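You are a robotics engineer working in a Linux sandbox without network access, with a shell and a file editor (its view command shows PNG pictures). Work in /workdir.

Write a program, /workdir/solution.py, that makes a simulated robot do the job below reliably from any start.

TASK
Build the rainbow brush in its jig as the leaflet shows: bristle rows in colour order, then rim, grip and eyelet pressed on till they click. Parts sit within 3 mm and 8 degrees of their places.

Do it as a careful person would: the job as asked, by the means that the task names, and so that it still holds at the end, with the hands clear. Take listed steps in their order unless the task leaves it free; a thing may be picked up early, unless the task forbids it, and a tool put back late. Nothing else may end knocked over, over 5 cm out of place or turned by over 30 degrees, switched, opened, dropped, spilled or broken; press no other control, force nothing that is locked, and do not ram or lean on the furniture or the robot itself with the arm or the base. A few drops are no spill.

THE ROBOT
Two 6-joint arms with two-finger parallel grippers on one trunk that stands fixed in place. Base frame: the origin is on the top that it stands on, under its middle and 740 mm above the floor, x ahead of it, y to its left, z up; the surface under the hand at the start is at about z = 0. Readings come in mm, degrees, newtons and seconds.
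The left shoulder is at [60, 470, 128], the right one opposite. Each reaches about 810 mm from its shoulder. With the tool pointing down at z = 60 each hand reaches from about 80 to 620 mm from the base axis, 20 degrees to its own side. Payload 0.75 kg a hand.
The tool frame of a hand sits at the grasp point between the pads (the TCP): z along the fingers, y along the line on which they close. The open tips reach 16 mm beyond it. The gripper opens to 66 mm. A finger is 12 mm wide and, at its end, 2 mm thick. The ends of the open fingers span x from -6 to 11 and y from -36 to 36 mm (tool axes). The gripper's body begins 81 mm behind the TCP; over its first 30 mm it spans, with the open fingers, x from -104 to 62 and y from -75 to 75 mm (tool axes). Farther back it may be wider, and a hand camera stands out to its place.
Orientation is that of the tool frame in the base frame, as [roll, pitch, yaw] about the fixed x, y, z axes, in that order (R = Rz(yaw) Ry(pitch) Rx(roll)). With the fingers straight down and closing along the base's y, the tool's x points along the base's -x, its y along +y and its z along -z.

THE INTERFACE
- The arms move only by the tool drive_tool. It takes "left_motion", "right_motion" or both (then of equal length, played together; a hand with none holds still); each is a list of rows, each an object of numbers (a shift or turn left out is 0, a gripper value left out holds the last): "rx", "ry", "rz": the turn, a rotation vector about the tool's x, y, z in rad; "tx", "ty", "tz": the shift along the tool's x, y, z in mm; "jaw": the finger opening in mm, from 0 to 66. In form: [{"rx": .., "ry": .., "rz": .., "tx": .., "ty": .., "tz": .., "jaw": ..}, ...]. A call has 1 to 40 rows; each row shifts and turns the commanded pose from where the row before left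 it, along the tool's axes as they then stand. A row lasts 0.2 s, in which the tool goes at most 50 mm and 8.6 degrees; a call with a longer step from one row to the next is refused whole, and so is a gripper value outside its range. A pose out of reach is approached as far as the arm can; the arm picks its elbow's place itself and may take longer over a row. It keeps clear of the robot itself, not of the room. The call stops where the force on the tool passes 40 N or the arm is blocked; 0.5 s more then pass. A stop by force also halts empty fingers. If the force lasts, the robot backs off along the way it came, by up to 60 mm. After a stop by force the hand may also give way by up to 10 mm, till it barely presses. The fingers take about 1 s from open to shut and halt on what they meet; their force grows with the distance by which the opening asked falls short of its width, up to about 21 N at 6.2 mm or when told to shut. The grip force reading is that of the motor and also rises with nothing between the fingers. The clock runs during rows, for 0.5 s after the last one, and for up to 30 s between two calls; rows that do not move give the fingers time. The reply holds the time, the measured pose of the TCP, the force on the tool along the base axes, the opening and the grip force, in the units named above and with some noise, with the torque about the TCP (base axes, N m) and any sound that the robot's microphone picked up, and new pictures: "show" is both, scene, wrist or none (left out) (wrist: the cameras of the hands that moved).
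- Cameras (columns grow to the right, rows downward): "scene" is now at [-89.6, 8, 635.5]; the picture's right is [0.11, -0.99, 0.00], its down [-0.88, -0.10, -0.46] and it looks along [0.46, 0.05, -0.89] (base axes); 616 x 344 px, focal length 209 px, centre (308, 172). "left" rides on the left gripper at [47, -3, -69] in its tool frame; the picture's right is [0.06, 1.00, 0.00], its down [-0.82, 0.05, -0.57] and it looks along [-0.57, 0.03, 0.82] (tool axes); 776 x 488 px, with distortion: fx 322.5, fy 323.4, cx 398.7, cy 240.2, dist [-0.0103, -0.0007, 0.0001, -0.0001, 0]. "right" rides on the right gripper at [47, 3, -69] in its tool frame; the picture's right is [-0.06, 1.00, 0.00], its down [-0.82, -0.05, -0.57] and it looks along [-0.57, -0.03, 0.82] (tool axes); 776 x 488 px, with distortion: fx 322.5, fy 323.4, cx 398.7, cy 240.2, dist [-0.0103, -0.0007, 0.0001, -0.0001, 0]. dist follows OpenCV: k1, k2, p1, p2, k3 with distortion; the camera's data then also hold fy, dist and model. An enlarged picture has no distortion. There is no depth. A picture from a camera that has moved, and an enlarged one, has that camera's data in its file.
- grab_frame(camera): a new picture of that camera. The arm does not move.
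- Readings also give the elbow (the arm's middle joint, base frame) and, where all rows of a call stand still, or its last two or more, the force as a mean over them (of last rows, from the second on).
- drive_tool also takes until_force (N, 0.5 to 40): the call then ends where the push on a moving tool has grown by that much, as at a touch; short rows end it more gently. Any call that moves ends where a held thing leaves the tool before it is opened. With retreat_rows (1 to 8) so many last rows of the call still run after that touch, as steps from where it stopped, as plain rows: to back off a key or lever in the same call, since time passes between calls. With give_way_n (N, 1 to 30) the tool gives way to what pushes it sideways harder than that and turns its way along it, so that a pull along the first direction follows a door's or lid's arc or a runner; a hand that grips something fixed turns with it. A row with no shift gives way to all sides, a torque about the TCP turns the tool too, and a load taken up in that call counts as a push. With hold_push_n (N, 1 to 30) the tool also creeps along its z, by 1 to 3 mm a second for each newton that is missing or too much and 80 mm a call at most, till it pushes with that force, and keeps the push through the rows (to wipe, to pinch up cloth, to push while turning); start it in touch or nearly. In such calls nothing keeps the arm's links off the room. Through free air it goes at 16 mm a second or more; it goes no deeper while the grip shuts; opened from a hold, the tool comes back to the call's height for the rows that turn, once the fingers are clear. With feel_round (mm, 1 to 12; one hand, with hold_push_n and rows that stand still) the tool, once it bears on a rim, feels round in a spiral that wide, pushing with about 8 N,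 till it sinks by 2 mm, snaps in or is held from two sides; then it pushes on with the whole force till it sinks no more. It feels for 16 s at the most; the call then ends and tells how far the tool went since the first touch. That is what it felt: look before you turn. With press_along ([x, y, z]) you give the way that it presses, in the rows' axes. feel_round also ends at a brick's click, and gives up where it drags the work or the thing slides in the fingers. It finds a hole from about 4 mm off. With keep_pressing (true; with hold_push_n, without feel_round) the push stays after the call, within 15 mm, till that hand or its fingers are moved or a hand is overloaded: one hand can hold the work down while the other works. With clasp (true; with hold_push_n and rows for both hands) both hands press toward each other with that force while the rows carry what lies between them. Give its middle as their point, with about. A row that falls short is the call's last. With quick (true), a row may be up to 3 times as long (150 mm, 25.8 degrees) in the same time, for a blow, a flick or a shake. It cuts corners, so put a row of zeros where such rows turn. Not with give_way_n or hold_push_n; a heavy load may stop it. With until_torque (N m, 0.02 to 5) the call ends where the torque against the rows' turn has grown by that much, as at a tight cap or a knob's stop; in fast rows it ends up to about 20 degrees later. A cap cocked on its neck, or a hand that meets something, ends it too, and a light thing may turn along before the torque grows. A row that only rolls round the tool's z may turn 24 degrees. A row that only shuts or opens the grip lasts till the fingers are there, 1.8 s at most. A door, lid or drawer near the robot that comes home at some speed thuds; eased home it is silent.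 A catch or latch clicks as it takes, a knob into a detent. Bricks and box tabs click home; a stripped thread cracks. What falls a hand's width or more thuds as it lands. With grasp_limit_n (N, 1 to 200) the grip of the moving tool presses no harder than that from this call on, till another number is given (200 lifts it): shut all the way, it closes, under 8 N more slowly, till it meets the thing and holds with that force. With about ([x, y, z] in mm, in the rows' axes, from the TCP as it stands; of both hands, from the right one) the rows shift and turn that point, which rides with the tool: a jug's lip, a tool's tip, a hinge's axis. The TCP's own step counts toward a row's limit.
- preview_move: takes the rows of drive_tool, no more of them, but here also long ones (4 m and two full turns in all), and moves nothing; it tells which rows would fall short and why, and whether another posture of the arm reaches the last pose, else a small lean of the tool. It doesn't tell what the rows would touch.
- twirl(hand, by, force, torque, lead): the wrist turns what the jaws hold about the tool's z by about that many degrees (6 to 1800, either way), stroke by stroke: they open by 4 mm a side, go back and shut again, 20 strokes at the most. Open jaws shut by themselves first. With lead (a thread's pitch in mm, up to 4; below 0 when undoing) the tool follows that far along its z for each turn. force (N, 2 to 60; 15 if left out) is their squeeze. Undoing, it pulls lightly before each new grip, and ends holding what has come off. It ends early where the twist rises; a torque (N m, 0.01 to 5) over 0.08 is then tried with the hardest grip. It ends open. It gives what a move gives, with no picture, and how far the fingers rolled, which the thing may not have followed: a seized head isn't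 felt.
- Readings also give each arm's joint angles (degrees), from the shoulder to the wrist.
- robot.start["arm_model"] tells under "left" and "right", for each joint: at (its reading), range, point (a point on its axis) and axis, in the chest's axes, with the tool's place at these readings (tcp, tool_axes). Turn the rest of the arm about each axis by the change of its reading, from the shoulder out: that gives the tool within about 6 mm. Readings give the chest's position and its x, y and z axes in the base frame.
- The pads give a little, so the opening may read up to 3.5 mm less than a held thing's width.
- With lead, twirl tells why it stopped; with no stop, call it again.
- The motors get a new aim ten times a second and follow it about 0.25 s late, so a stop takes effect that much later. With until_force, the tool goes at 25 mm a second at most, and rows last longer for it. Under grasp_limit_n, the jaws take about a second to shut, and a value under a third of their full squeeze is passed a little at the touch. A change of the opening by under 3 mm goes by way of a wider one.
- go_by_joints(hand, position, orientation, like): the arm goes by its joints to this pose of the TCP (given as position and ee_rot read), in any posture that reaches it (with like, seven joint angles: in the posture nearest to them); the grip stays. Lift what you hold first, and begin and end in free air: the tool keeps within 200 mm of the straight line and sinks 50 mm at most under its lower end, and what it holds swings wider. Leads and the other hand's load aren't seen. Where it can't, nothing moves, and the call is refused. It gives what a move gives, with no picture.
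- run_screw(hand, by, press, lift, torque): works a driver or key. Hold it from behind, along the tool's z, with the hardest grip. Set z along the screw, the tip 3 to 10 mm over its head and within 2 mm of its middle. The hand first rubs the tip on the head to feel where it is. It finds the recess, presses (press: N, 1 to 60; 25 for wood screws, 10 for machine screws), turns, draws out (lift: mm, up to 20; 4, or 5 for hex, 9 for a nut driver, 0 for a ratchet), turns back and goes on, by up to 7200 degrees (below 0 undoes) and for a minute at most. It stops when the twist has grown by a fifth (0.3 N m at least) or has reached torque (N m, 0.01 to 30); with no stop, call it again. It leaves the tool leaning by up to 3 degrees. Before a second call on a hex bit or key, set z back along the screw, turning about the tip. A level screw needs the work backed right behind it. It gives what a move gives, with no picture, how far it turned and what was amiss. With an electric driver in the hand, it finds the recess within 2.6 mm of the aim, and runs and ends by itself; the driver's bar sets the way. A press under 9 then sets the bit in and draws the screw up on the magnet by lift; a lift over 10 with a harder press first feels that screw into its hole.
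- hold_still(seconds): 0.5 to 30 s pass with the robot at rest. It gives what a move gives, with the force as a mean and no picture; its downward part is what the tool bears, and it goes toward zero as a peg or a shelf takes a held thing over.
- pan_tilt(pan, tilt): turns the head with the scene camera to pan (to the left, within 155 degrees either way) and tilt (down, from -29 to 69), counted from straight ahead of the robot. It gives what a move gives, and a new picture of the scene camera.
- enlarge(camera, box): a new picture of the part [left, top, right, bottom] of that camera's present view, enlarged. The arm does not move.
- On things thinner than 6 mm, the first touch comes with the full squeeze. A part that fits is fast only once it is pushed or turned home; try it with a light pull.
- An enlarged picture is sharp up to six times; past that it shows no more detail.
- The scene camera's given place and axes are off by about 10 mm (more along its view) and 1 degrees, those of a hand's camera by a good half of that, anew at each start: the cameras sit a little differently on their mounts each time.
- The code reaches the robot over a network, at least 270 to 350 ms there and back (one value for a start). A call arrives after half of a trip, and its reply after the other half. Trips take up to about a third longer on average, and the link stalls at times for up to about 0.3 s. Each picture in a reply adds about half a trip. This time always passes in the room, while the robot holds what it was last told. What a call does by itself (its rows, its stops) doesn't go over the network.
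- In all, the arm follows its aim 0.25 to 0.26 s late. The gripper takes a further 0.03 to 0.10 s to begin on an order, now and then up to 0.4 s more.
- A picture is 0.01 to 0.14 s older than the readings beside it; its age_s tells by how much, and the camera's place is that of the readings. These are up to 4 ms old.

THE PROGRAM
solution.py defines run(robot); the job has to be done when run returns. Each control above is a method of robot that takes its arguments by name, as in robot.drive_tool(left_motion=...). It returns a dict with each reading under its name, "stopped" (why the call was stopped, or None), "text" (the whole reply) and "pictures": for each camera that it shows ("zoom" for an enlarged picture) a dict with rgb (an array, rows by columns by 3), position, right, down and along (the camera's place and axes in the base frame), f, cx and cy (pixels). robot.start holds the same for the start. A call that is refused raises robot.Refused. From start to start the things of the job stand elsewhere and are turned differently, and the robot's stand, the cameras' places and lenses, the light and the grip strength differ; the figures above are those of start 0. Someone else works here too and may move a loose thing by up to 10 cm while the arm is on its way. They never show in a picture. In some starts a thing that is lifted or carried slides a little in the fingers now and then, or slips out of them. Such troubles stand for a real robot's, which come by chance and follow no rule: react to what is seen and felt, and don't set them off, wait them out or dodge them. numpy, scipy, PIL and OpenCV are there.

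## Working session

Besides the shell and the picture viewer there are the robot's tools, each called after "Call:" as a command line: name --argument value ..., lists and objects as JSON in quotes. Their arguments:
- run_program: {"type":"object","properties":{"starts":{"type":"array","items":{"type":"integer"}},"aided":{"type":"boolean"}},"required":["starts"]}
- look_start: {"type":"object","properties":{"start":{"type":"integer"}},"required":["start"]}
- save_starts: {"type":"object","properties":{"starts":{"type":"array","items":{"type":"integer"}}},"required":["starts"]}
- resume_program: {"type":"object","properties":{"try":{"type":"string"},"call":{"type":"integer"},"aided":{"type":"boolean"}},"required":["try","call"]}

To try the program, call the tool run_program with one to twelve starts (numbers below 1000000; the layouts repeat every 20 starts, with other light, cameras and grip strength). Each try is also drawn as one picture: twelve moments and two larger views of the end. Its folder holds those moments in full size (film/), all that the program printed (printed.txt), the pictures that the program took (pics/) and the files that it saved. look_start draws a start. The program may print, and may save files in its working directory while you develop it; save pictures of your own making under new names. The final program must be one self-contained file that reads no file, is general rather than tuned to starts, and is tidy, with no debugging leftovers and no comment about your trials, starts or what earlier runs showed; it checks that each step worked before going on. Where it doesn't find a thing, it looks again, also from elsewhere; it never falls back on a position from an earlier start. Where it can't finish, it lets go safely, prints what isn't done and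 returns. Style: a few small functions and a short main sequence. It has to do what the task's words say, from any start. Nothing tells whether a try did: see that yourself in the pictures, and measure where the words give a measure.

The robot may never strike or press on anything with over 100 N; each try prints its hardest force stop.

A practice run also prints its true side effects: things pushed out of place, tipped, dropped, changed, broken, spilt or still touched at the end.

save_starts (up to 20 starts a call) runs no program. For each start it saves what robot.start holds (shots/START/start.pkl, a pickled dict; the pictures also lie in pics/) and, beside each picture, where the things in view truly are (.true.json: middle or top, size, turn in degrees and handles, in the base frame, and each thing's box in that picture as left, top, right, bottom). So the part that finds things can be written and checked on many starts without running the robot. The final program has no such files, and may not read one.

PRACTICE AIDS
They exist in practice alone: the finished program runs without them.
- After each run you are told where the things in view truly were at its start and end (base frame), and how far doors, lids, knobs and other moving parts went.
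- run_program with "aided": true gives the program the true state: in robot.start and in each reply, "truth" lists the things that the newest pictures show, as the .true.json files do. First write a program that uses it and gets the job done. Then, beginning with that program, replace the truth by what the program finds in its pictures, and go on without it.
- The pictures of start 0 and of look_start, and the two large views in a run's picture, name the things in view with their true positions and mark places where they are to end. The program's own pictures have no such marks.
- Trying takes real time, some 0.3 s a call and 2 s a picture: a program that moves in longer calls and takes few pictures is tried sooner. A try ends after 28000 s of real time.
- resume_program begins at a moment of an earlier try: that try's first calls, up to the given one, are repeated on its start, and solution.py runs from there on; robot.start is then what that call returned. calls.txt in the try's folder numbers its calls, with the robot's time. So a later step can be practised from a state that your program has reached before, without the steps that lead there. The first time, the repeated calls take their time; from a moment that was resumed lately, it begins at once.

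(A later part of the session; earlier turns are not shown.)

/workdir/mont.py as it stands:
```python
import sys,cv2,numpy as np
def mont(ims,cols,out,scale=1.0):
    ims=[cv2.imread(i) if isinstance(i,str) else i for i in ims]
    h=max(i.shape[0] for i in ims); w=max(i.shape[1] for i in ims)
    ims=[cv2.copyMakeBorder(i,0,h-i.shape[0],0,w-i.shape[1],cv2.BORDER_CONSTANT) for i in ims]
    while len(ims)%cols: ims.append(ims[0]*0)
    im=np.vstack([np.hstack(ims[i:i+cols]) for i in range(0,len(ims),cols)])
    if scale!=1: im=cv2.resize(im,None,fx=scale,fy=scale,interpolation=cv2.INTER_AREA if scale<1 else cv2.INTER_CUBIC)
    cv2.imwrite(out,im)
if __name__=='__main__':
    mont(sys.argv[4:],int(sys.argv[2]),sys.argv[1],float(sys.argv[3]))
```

Call:
run_program --starts '[4110,4111,4112,4113,4114,4115,4116,4117,4118,4119]'

```text
start 4110: the program ran to its end; ended at 860 s after 557 calls; force stops 0; side effects: none; picture: runs/061_start4110/film.png
truly, at the start (base frame, mm): red bristle row middle [232.0, 150.0, 14.0], turned -25.0 degrees; orange bristle row middle [428.0, -47.0, 14.0], turned 95.0 degrees; yellow bristle row middle [244.0, 85.0, 14.0], turned -7.0 degrees; green bristle row middle [404.0, -395.0, 14.0], turned 0.0 degrees; teal bristle row middle [167.0, 30.0, 14.0], turned 65.0 degrees; blue bristle row middle [331.0, -210.0, 14.0], turned 96.0 degrees; purple bristle row middle [423.0, 38.0, 14.0], turned 16.0 degrees; brush rim middle [189.0, -114.0, 5.0], turned -128.0 degrees; handle grip middle [374.0, 297.0, 6.0], turned 29.0 degrees; hanging eyelet middle [275.0, -272.0, 7.0], turned 89.0 degrees; brush body middle [320.0, -36.0, 16.0], turned -90.0 degrees; leaflet middle [588.0, 36.0, 133.0], turned -97.0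 degrees; eyelet stand middle [285.0, -350.0, 5.0], turned -90.0 degrees
truly, at the end (base frame, mm): red bristle row middle [319.0, -48.0, 29.0], turned -90.0 degrees; orange bristle row middle [319.0, -61.0, 29.0], turned 90.0 degrees; yellow bristle row middle [319.0, -76.0, 29.0], turned 90.0 degrees; green bristle row middle [319.0, -90.0, 29.0], turned 89.0 degrees; teal bristle row middle [319.0, -104.0, 29.0], turned 90.0 degrees; blue bristle row middle [319.0, -118.0, 29.0], turned 90.0 degrees; purple bristle row middle [319.0, -132.0, 29.0], turned 90.0 degrees; brush rim middle [319.0, -90.0, 25.0], turned -90.0 degrees; handle grip middle [319.0, 17.0, 21.0], turned -90.0 degrees; hanging eyelet middle [320.0, 65.0, 20.0], turned 151.0 degrees; eyelet stand middle [285.0, -350.0, 5.0], turned -90.0 degrees
The brush is built.

start 4111: the program ran to its end; ended at 1254 s after 815 calls; force stops 0; side effects: none; picture: runs/061_start4111/film.png
truly, at the start (base frame, mm): red bristle row middle [228.0, -142.0, 14.0], turned -4.0 degrees; orange bristle row middle [26.0, -150.0, 14.0], turned 44.0 degrees; yellow bristle row middle [247.0, 122.0, 14.0], turned 76.0 degrees; green bristle row middle [25.0, -261.0, 14.0], turned -97.0 degrees; teal bristle row middle [131.0, 218.0, 14.0], turned 160.0 degrees; blue bristle row middle [298.0, -328.0, 14.0], turned -109.0 degrees; purple bristle row middle [185.0, 85.0, 14.0], turned 143.0 degrees; brush rim middle [-60.0, -361.0, 5.0], turned 106.0 degrees; handle grip middle [249.0, 34.0, 6.0], turned -153.0 degrees; hanging eyelet middle [112.0, -322.0, 7.0], turned -100.0 degrees; leaflet middle [450.0, -129.0, 133.0], turned -89.0 degrees; brush body middle [170.0,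 -86.0, 16.0], turned -90.0 degrees; eyelet stand middle [135.0, -400.0, 5.0], turned -90.0 degrees
truly, at the end (base frame, mm): red bristle row middle [171.0, -98.0, 29.0], turned 90.0 degrees; orange bristle row middle [171.0, -112.0, 29.0], turned 90.0 degrees; yellow bristle row middle [171.0, -127.0, 29.0], turned 90.0 degrees; green bristle row middle [171.0, -141.0, 29.0], turned -90.0 degrees; teal bristle row middle [171.0, -155.0, 29.0], turned 90.0 degrees; blue bristle row middle [171.0, -169.0, 29.0], turned -90.0 degrees; purple bristle row middle [170.0, -183.0, 29.0], turned 90.0 degrees; brush rim middle [171.0, -140.0, 25.0], turned -90.0 degrees; handle grip middle [170.0, -33.0, 21.0], turned -90.0 degrees; hanging eyelet middle [170.0, 15.0, 20.0], turned -70.0 degrees; eyelet stand middle [135.0, -400.0, 5.0], turned -90.0 degrees
Trying the blue bristle row again: the right arm was stopped in row 13 (right hand): the held thing left the tool; the commanded pose is now the measured one
Trying the brush rim again: the right arm was stopped in row 16 (right hand): the held thing left the tool; the commanded pose is now the measured one
Trying the brush rim again: the brush rim is not where it was
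Trying the brush rim again: the brush rim sits too deep in the fingers
Trying the brush rim again: the brush rim does not go into its seat
The brush is built.

start 4112: the program ran to its end; ended at 1606 s after 866 calls; force stops 0; side effects: none; picture: runs/061_start4112/film.png
truly, at the start (base frame, mm): red bristle row middle [249.0, 169.0, 14.0], turned -22.0 degrees; orange bristle row middle [50.0, -90.0, 14.0], turned -137.0 degrees; yellow bristle row middle [261.0, 96.0, 14.0], turned -55.0 degrees; green bristle row middle [142.0, -116.0, 14.0], turned 85.0 degrees; teal bristle row middle [142.0, 293.0, 14.0], turned 108.0 degrees; blue bristle row middle [168.0, -258.0, 14.0], turned 22.0 degrees; purple bristle row middle [284.0, -96.0, 14.0], turned 116.0 degrees; brush rim middle [-16.0, -276.0, 5.0], turned 135.0 degrees; handle grip middle [131.0, 213.0, 6.0], turned 0.0 degrees; hanging eyelet middle [134.0, -12.0, 7.0], turned -43.0 degrees; leaflet middle [453.0, 67.0, 133.0], turned -93.0 degrees; brush body middle [220.0, -86.0, 16.0], turned -90.0 degrees; eyelet stand middle [185.0, -400.0, 5.0], turned -90.0 degrees
truly, at the end (base frame, mm): red bristle row middle [219.0, -99.0, 29.0], turned 90.0 degrees; orange bristle row middle [219.0, -112.0, 29.0], turned -90.0 degrees; yellow bristle row middle [219.0, -126.0, 29.0], turned 90.0 degrees; green bristle row middle [219.0, -140.0, 29.0], turned 90.0 degrees; teal bristle row middle [219.0, -154.0, 29.0], turned -90.0 degrees; blue bristle row middle [219.0, -169.0, 29.0], turned 90.0 degrees; purple bristle row middle [219.0, -183.0, 29.0], turned 90.0 degrees; brush rim middle [219.0, -141.0, 25.0], turned 89.0 degrees; handle grip middle [219.0,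 -34.0, 21.0], turned -90.0 degrees; hanging eyelet middle [220.0, 14.0, 20.0], turned 44.0 degrees; eyelet stand middle [185.0, -400.0, 5.0], turned -90.0 degrees
Trying the hanging eyelet again: the hanging eyelet is not where it was
The brush is built.

start 4113: the program ran to its end; ended at 1099 s after 726 calls; force stops 0; side effects: none; picture: runs/061_start4113/film.png
truly, at the start (base frame, mm): red bristle row middle [247.0, 11.0, 14.0], turned -27.0 degrees; orange bristle row middle [99.0, -156.0, 14.0], turned 165.0 degrees; yellow bristle row middle [213.0, 94.0, 14.0], turned -17.0 degrees; green bristle row middle [344.0, -351.0, 14.0], turned -5.0 degrees; teal bristle row middle [51.0, 91.0, 14.0], turned 134.0 degrees; blue bristle row middle [2.0, -79.0, 14.0], turned -152.0 degrees; purple bristle row middle [255.0, 348.0, 14.0], turned -80.0 degrees; brush rim middle [138.0, -321.0, 5.0], turned 170.0 degrees; handle grip middle [91.0, -4.0, 6.0], turned 172.0 degrees; hanging eyelet middle [6.0, -327.0, 7.0], turned 169.0 degrees; leaflet middle [390.0, 2.0, 133.0], turned -88.0 degrees; brush body middle [170.0, -86.0, 16.0], turned -90.0 degrees
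truly, at the end (base frame, mm): red bristle row middle [169.0, -99.0, 29.0], turned 89.0 degrees; orange bristle row middle [169.0, -112.0, 29.0], turned 90.0 degrees; yellow bristle row middle [169.0, -126.0, 29.0], turned 90.0 degrees; green bristle row middle [169.0, -141.0, 29.0], turned 90.0 degrees; teal bristle row middle [169.0, -154.0, 29.0], turned 90.0 degrees; blue bristle row middle [169.0, -168.0, 29.0], turned -90.0 degrees; purple bristle row middle [169.0, -182.0, 29.0], turned -90.0 degrees; brush rim middle [169.0, -141.0, 25.0], turned 90.0 degrees; handle grip middle [169.0, -34.0, 21.0], turned 90.0 degrees; hanging eyelet middle [170.0, 14.0, 20.0], turned 138.0 degrees; eyelet stand middle [135.0, -400.0, 5.0], turned -90.0 degrees
The brush is built.

start 4114: the program ran to its end; ended at 925 s after 585 calls; force stops 0; side effects: none; picture: runs/061_start4114/film.png
truly, at the start (base frame, mm): red bristle row middle [314.0, 170.0, 14.0], turned 73.0 degrees; orange bristle row middle [215.0, 78.0, 14.0], turned 170.0 degrees; yellow bristle row middle [271.0, 412.0, 14.0], turned -136.0 degrees; green bristle row middle [183.0, -368.0, 14.0], turned 85.0 degrees; teal bristle row middle [113.0, 269.0, 14.0], turned -41.0 degrees; blue bristle row middle [408.0, -126.0, 14.0], turned 92.0 degrees; purple bristle row middle [273.0, 284.0, 14.0], turned 54.0 degrees; brush rim middle [122.0, -198.0, 5.0], turned -99.0 degrees; handle grip middle [218.0, -34.0, 6.0], turned -96.0 degrees; hanging eyelet middle [414.0, -70.0, 7.0], turned -41.0 degrees; eyelet stand middle [285.0, -300.0, 5.0], turned -90.0 degrees; leaflet middle [569.0, 118.0, 133.0], turned -88.0 degrees
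truly, at the end (base frame, mm): red bristle row middle [319.0, 2.0, 29.0], turned 90.0 degrees; yellow bristle row middle [319.0, -26.0, 29.0], turned -90.0 degrees; purple bristle row middle [319.0, -82.0, 29.0], turned -90.0 degrees; brush rim middle [319.0, -40.0, 25.0], turned -90.0 degrees; handle grip middle [319.0, 67.0, 21.0], turned -90.0 degrees; hanging eyelet middle [320.0, 115.0, 20.0], turned 15.0 degrees; eyelet stand middle [285.0, -300.0, 5.0], turned -90.0 degrees
The brush is built.

start 4115: the program ran to its end; ended at 721 s after 453 calls; force stops 0; side effects: none; picture: runs/061_start4115/film.png
truly, at the start (base frame, mm): red bristle row middle [396.0, 339.0, 14.0], turned 111.0 degrees; orange bristle row middle [438.0, -41.0, 14.0], turned 9.0 degrees; yellow bristle row middle [229.0, -38.0, 14.0], turned 73.0 degrees; green bristle row middle [481.0, -417.0, 14.0], turned -144.0 degrees; teal bristle row middle [227.0, 15.0, 14.0], turned 58.0 degrees; blue bristle row middle [310.0, -346.0, 14.0], turned 147.0 degrees; purple bristle row middle [259.0, 101.0, 14.0], turned 120.0 degrees; brush rim middle [272.0, -479.0, 5.0], turned 168.0 degrees; handle grip middle [408.0, 162.0, 6.0], turned -105.0 degrees; brush body middle [370.0, -86.0, 16.0], turned -90.0 degrees; leaflet middle [645.0, -62.0, 133.0], turned -91.0 degrees
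truly, at the end (base frame, mm): red bristle row middle [370.0, -98.0, 29.0], turned 90.0 degrees; orange bristle row middle [369.0, -112.0, 29.0], turned 90.0 degrees; yellow bristle row middle [369.0, -127.0, 29.0], turned 90.0 degrees; green bristle row middle [369.0, -141.0, 29.0], turned -90.0 degrees; teal bristle row middle [369.0, -155.0, 29.0], turned 90.0 degrees; blue bristle row middle [369.0, -169.0, 29.0], turned -90.0 degrees; purple bristle row middle [369.0, -182.0, 29.0], turned 90.0 degrees; brush rim middle [369.0, -141.0, 25.0], turned -91.0 degrees; handle grip middle [369.0, -34.0, 21.0], turned -90.0 degrees; hanging eyelet middle [370.0, 14.0, 20.0], turned -45.0 degrees; eyelet stand middle [335.0, -400.0, 5.0], turned -90.0 degrees
The brush is built.

start 4116: the program ran to its end; ended at 649 s after 424 calls; force stops 0; side effects: none; picture: runs/061_start4116/film.png
truly, at the start (base frame, mm): red bristle row middle [393.0, 64.0, 14.0], turned 69.0 degrees; orange bristle row middle [76.0, -285.0, 14.0], turned -76.0 degrees; yellow bristle row middle [363.0, 147.0, 14.0], turned -114.0 degrees; green bristle row middle [260.0, -359.0, 14.0], turned 2.0 degrees; teal bristle row middle [155.0, 92.0, 14.0], turned 116.0 degrees; blue bristle row middle [477.0, -155.0, 14.0], turned 75.0 degrees; purple bristle row middle [180.0, -21.0, 14.0], turned -76.0 degrees; brush rim middle [177.0, -196.0, 5.0], turned -151.0 degrees; handle grip middle [161.0, -81.0, 6.0], turned 62.0 degrees; brush body middle [370.0, -86.0, 16.0], turned -90.0 degrees; leaflet middle [651.0, -44.0, 133.0], turned -87.0 degrees; eyelet stand middle [335.0, -400.0, 5.0], turned -90.0 degrees
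truly, at the end (base frame, mm): red bristle row middle [371.0, -99.0, 29.0], turned 90.0 degrees; yellow bristle row middle [371.0, -127.0, 29.0], turned -90.0 degrees; green bristle row middle [371.0, -141.0, 29.0], turned 90.0 degrees; teal bristle row middle [371.0, -155.0, 29.0], turned 90.0 degrees; blue bristle row middle [371.0, -169.0, 29.0], turned 90.0 degrees; brush rim middle [371.0, -141.0, 25.0], turned -90.0 degrees; handle grip middle [371.0, -34.0, 21.0], turned 90.0 degrees; hanging eyelet middle [370.0, 14.0, 20.0], turned -78.0 degrees; eyelet stand middle [335.0, -400.0, 5.0], turned -90.0 degrees
The brush is built.

start 4117: the program ran to its end; ended at 982 s after 595 calls; force stops 0; side effects: none; picture: runs/061_start4117/film.png
truly, at the start (base frame, mm): red bristle row middle [407.0, 215.0, 14.0], turned -154.0 degrees; orange bristle row middle [127.0, -261.0, 14.0], turned -175.0 degrees; yellow bristle row middle [299.0, 58.0, 14.0], turned -21.0 degrees; green bristle row middle [325.0, -282.0, 14.0], turned 77.0 degrees; teal bristle row middle [208.0, 187.0, 14.0], turned -138.0 degrees; blue bristle row middle [313.0, -352.0, 14.0], turned -28.0 degrees; purple bristle row middle [141.0, 243.0, 14.0], turned 62.0 degrees; brush rim middle [265.0, -127.0, 5.0], turned 64.0 degrees; handle grip middle [82.0, -131.0, 6.0], turned 62.0 degrees; hanging eyelet middle [-31.0, -184.0, 7.0], turned -82.0 degrees; leaflet middle [435.0, -36.0, 133.0], turned -91.0 degrees; brush body middle [170.0, -86.0, 16.0], turned -90.0 degrees
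truly, at the end (base frame, mm): red bristle row middle [171.0, -99.0, 29.0], turned -90.0 degrees; orange bristle row middle [171.0, -112.0, 29.0], turned -90.0 degrees; yellow bristle row middle [171.0, -127.0, 29.0], turned 91.0 degrees; green bristle row middle [171.0, -141.0, 29.0], turned -90.0 degrees; teal bristle row middle [171.0, -154.0, 29.0], turned -90.0 degrees; blue bristle row middle [171.0, -169.0, 29.0], turned 90.0 degrees; purple bristle row middle [172.0, -183.0, 29.0], turned 91.0 degrees; brush rim middle [171.0, -141.0, 25.0], turned -90.0 degrees; handle grip middle [171.0, -34.0, 21.0], turned 90.0 degrees; hanging eyelet middle [170.0, 14.0, 20.0], turned -111.0 degrees; eyelet stand middle [135.0, -400.0, 5.0], turned -90.0 degrees
The brush is built.

start 4118: the program ran to its end; ended at 1084 s after 660 calls; force stops 0; side effects: none; picture: runs/061_start4118/film.png
truly, at the start (base frame, mm): red bristle row middle [541.0, 52.0, 14.0], turned -121.0 degrees; orange bristle row middle [324.0, -389.0, 14.0], turned -12.0 degrees; yellow bristle row middle [412.0, 143.0, 14.0], turned -129.0 degrees; green bristle row middle [208.0, -299.0, 14.0], turned -94.0 degrees; teal bristle row middle [253.0, 28.0, 14.0], turned 79.0 degrees; blue bristle row middle [523.0, -139.0, 14.0], turned -21.0 degrees; purple bristle row middle [505.0, 93.0, 14.0], turned 149.0 degrees; brush rim middle [252.0, -200.0, 5.0], turned -120.0 degrees; handle grip middle [357.0, -133.0, 6.0], turned 85.0 degrees; hanging eyelet middle [280.0, -370.0, 7.0], turned -9.0 degrees; brush body middle [420.0, -36.0, 16.0], turned -90.0 degrees; eyelet stand middle [385.0, -350.0, 5.0], turned -90.0 degrees; leaflet middle [709.0, -37.0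, 133.0], turned -91.0 degrees
truly, at the end (base frame, mm): red bristle row middle [419.0, -48.0, 29.0], turned 89.0 degrees; orange bristle row middle [419.0, -62.0, 29.0], turned 90.0 degrees; yellow bristle row middle [420.0, -77.0, 29.0], turned 89.0 degrees; green bristle row middle [419.0, -90.0, 29.0], turned -90.0 degrees; teal bristle row middle [419.0, -105.0, 29.0], turned 90.0 degrees; blue bristle row middle [419.0, -119.0, 29.0], turned 89.0 degrees; purple bristle row middle [419.0, -132.0, 29.0], turned -90.0 degrees; brush rim middle [419.0, -91.0, 25.0], turned -91.0 degrees; handle grip middle [420.0, 16.0, 21.0], turned -90.0 degrees; hanging eyelet middle [421.0, 64.0, 20.0], turned -11.0 degrees; eyelet stand middle [385.0, -350.0, 5.0], turned -90.0 degrees
Trying the red bristle row again: the right arm does not get where it is sent
Trying the handle grip again: the fingers have missed the handle grip
Trying the hanging eyelet again: the hanging eyelet sits too deep in the fingers
The brush is built.

start 4119: the program ran to its end; ended at 946 s after 534 calls; force stops 0; side effects: none; picture: runs/061_start4119/film.png
truly, at the start (base frame, mm): red bristle row middle [583.0, 206.0, 14.0], turned -135.0 degrees; orange bristle row middle [276.0, -366.0, 14.0], turned -20.0 degrees; yellow bristle row middle [247.0, 2.0, 14.0], turned -101.0 degrees; green bristle row middle [323.0, -255.0, 14.0], turned -149.0 degrees; teal bristle row middle [405.0, 147.0, 14.0], turned -134.0 degrees; blue bristle row middle [425.0, -433.0, 14.0], turned -173.0 degrees; purple bristle row middle [536.0, 203.0, 14.0], turned -175.0 degrees; brush rim middle [104.0, -180.0, 5.0], turned 93.0 degrees; handle grip middle [126.0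, 100.0, 6.0], turned 57.0 degrees; brush body middle [370.0, -86.0, 16.0], turned -90.0 degrees; leaflet middle [603.0, -117.0, 133.0], turned -83.0 degrees; eyelet stand middle [335.0, -400.0, 5.0], turned -90.0 degrees
truly, at the end (base frame, mm): red bristle row middle [369.0, -99.0, 29.0], turned -91.0 degrees; orange bristle row middle [369.0, -113.0, 29.0], turned 89.0 degrees; yellow bristle row middle [369.0, -127.0, 29.0], turned -91.0 degrees; green bristle row middle [369.0, -141.0, 29.0], turned -90.0 degrees; teal bristle row middle [369.0, -155.0, 29.0], turned 90.0 degrees; blue bristle row middle [369.0, -168.0, 29.0], turned -91.0 degrees; purple bristle row middle [369.0, -182.0, 29.0], turned 89.0 degrees; brush rim middle [369.0, -141.0, 25.0], turned 90.0 degrees; handle grip middle [369.0, -34.0, 21.0], turned 90.0 degrees; hanging eyelet middle [370.0, 14.0, 20.0], turned 144.0 degrees; eyelet stand middle [335.0, -400.0, 5.0], turned -90.0 degrees
Trying the hanging eyelet again: the hanging eyelet is not home
Trying the hanging eyelet again: the fingers have missed the hanging eyelet
The brush is built.
```

```bash
cd /workdir; python3 dev/ends2.py v/e1.jpg 060_start4100:369:-141 060_start4101:369:-140 060_start4102:319:-40 060_start4103:319:-90 060_start4104:369:-140 060_start4105:371:-140 060_start4106:369:-141 060_start4107:319:-91 060_start4108:420:-90 060_start4109:371:-141 061_start4110:319:-90 061_start4111:171:-140; python3 dev/ends2.py v/e2.jpg 061_start4112:219:-141 061_start4113:169:-141 061_start4114:319:-40 061_start4115:369:-141 061_start4116:371:-141 061_start4117:171:-141 061_start4118:419:-91 061_start4119:369:-141; cmp solution.py runs/061_start4119/solution.py && cmp solution.py runs/060_start4100/solution.py && echo "same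 file"; grep -n -i "debug\|truth\|open(\|pickle\|ncall\|ckpt" solution.py; grep -n "print(" solution.py; cat runs/06[01]_*/printed.txt | grep -c "^Trying"; grep -l "^Trying" runs/06[01]_*/printed.txt | wc -l; cat runs/06[01]_*/printed.txt | grep "^Trying" | sed 's/.*again: //' | cut -c1-40 | sort | uniq -c
```

```text
same file
1560:            print("Trying the %s again: %s" % (part.name, trouble))
1578:        print("Stopped:", trouble)
1587:    print("Not fitted: " + ", ".join(missing) if missing else "The brush is built.")
15
7
      1 the brush rim does not go into its seat
      1 the brush rim is not where it was
      1 the brush rim sits too deep in the finge
      3 the fingers have missed the handle grip
      1 the fingers have missed the hanging eyel
      1 the hanging eyelet is not home
      1 the hanging eyelet is not where it was
      1 the hanging eyelet sits too deep in the 
      2 the right arm does not get where it is s
      1 the right arm was stopped in row 13 (rig
      1 the right arm was stopped in row 16 (rig
      1 the right arm was stopped in row 32 (rig
```

View /workdir/v/e1.jpg

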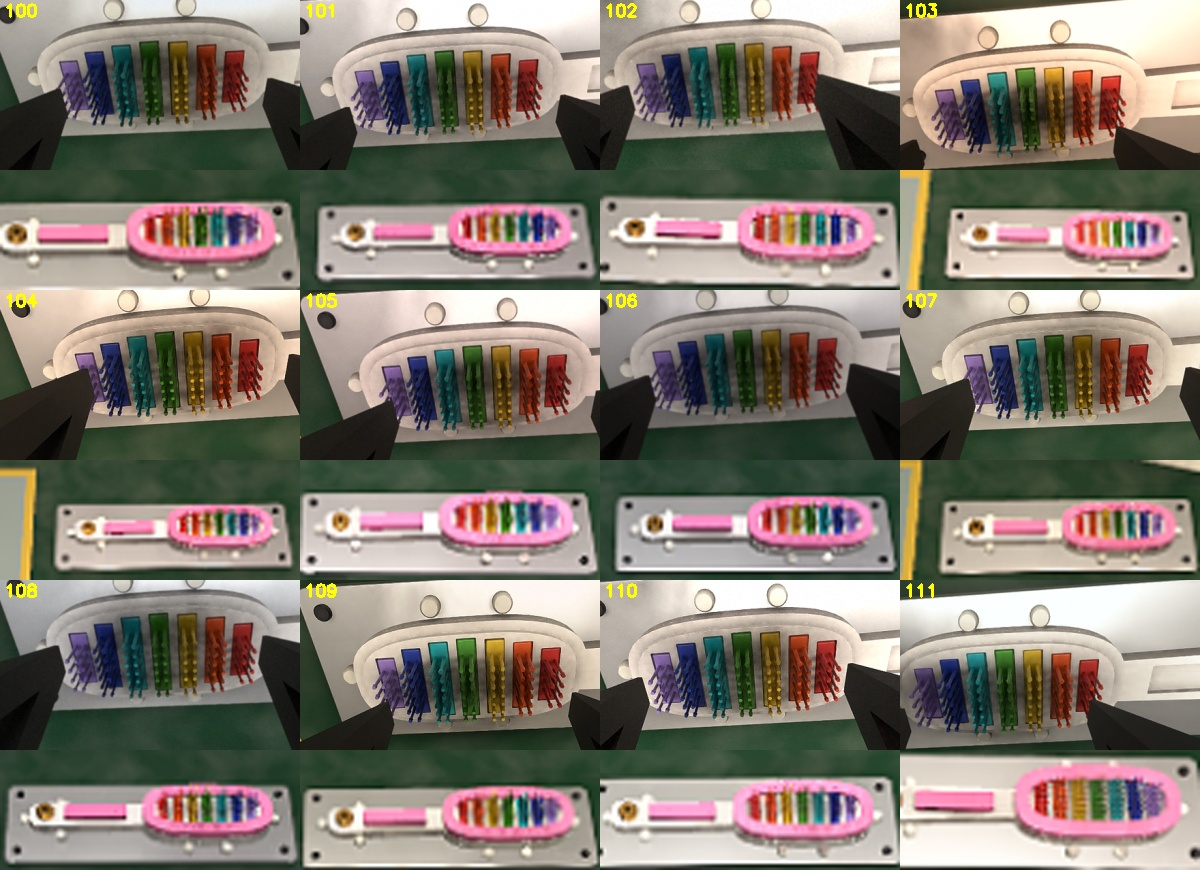

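View /workdir/v/e2.jpg

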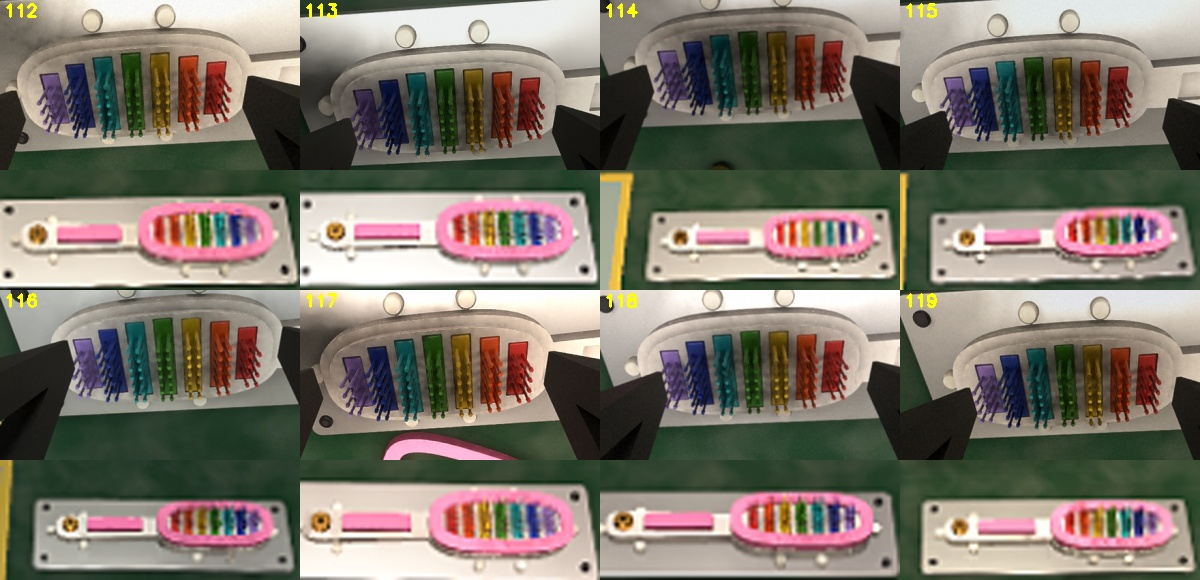

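View /workdir/runs/061_start4112/film.png

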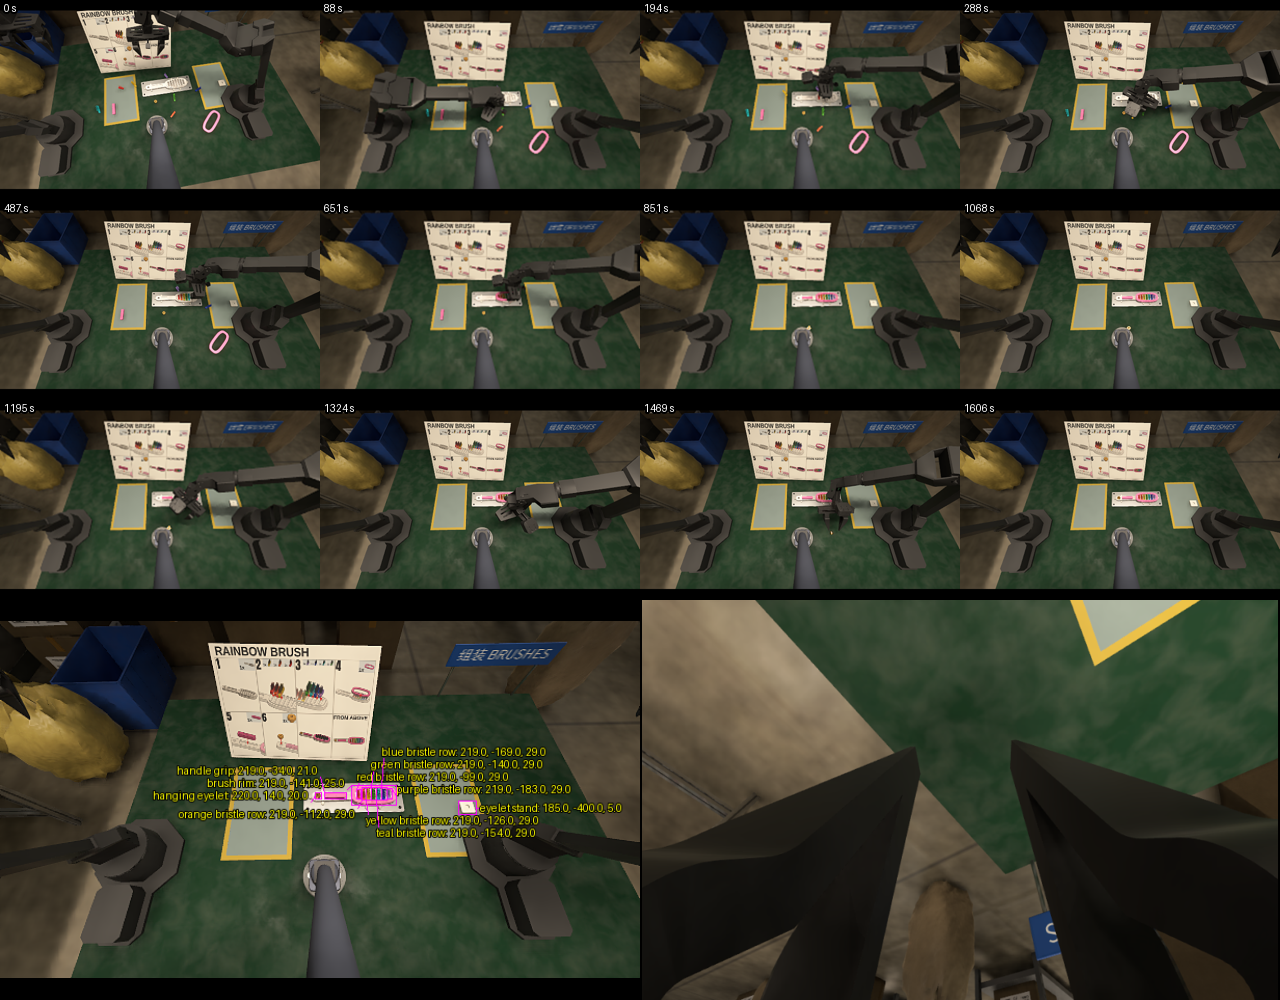

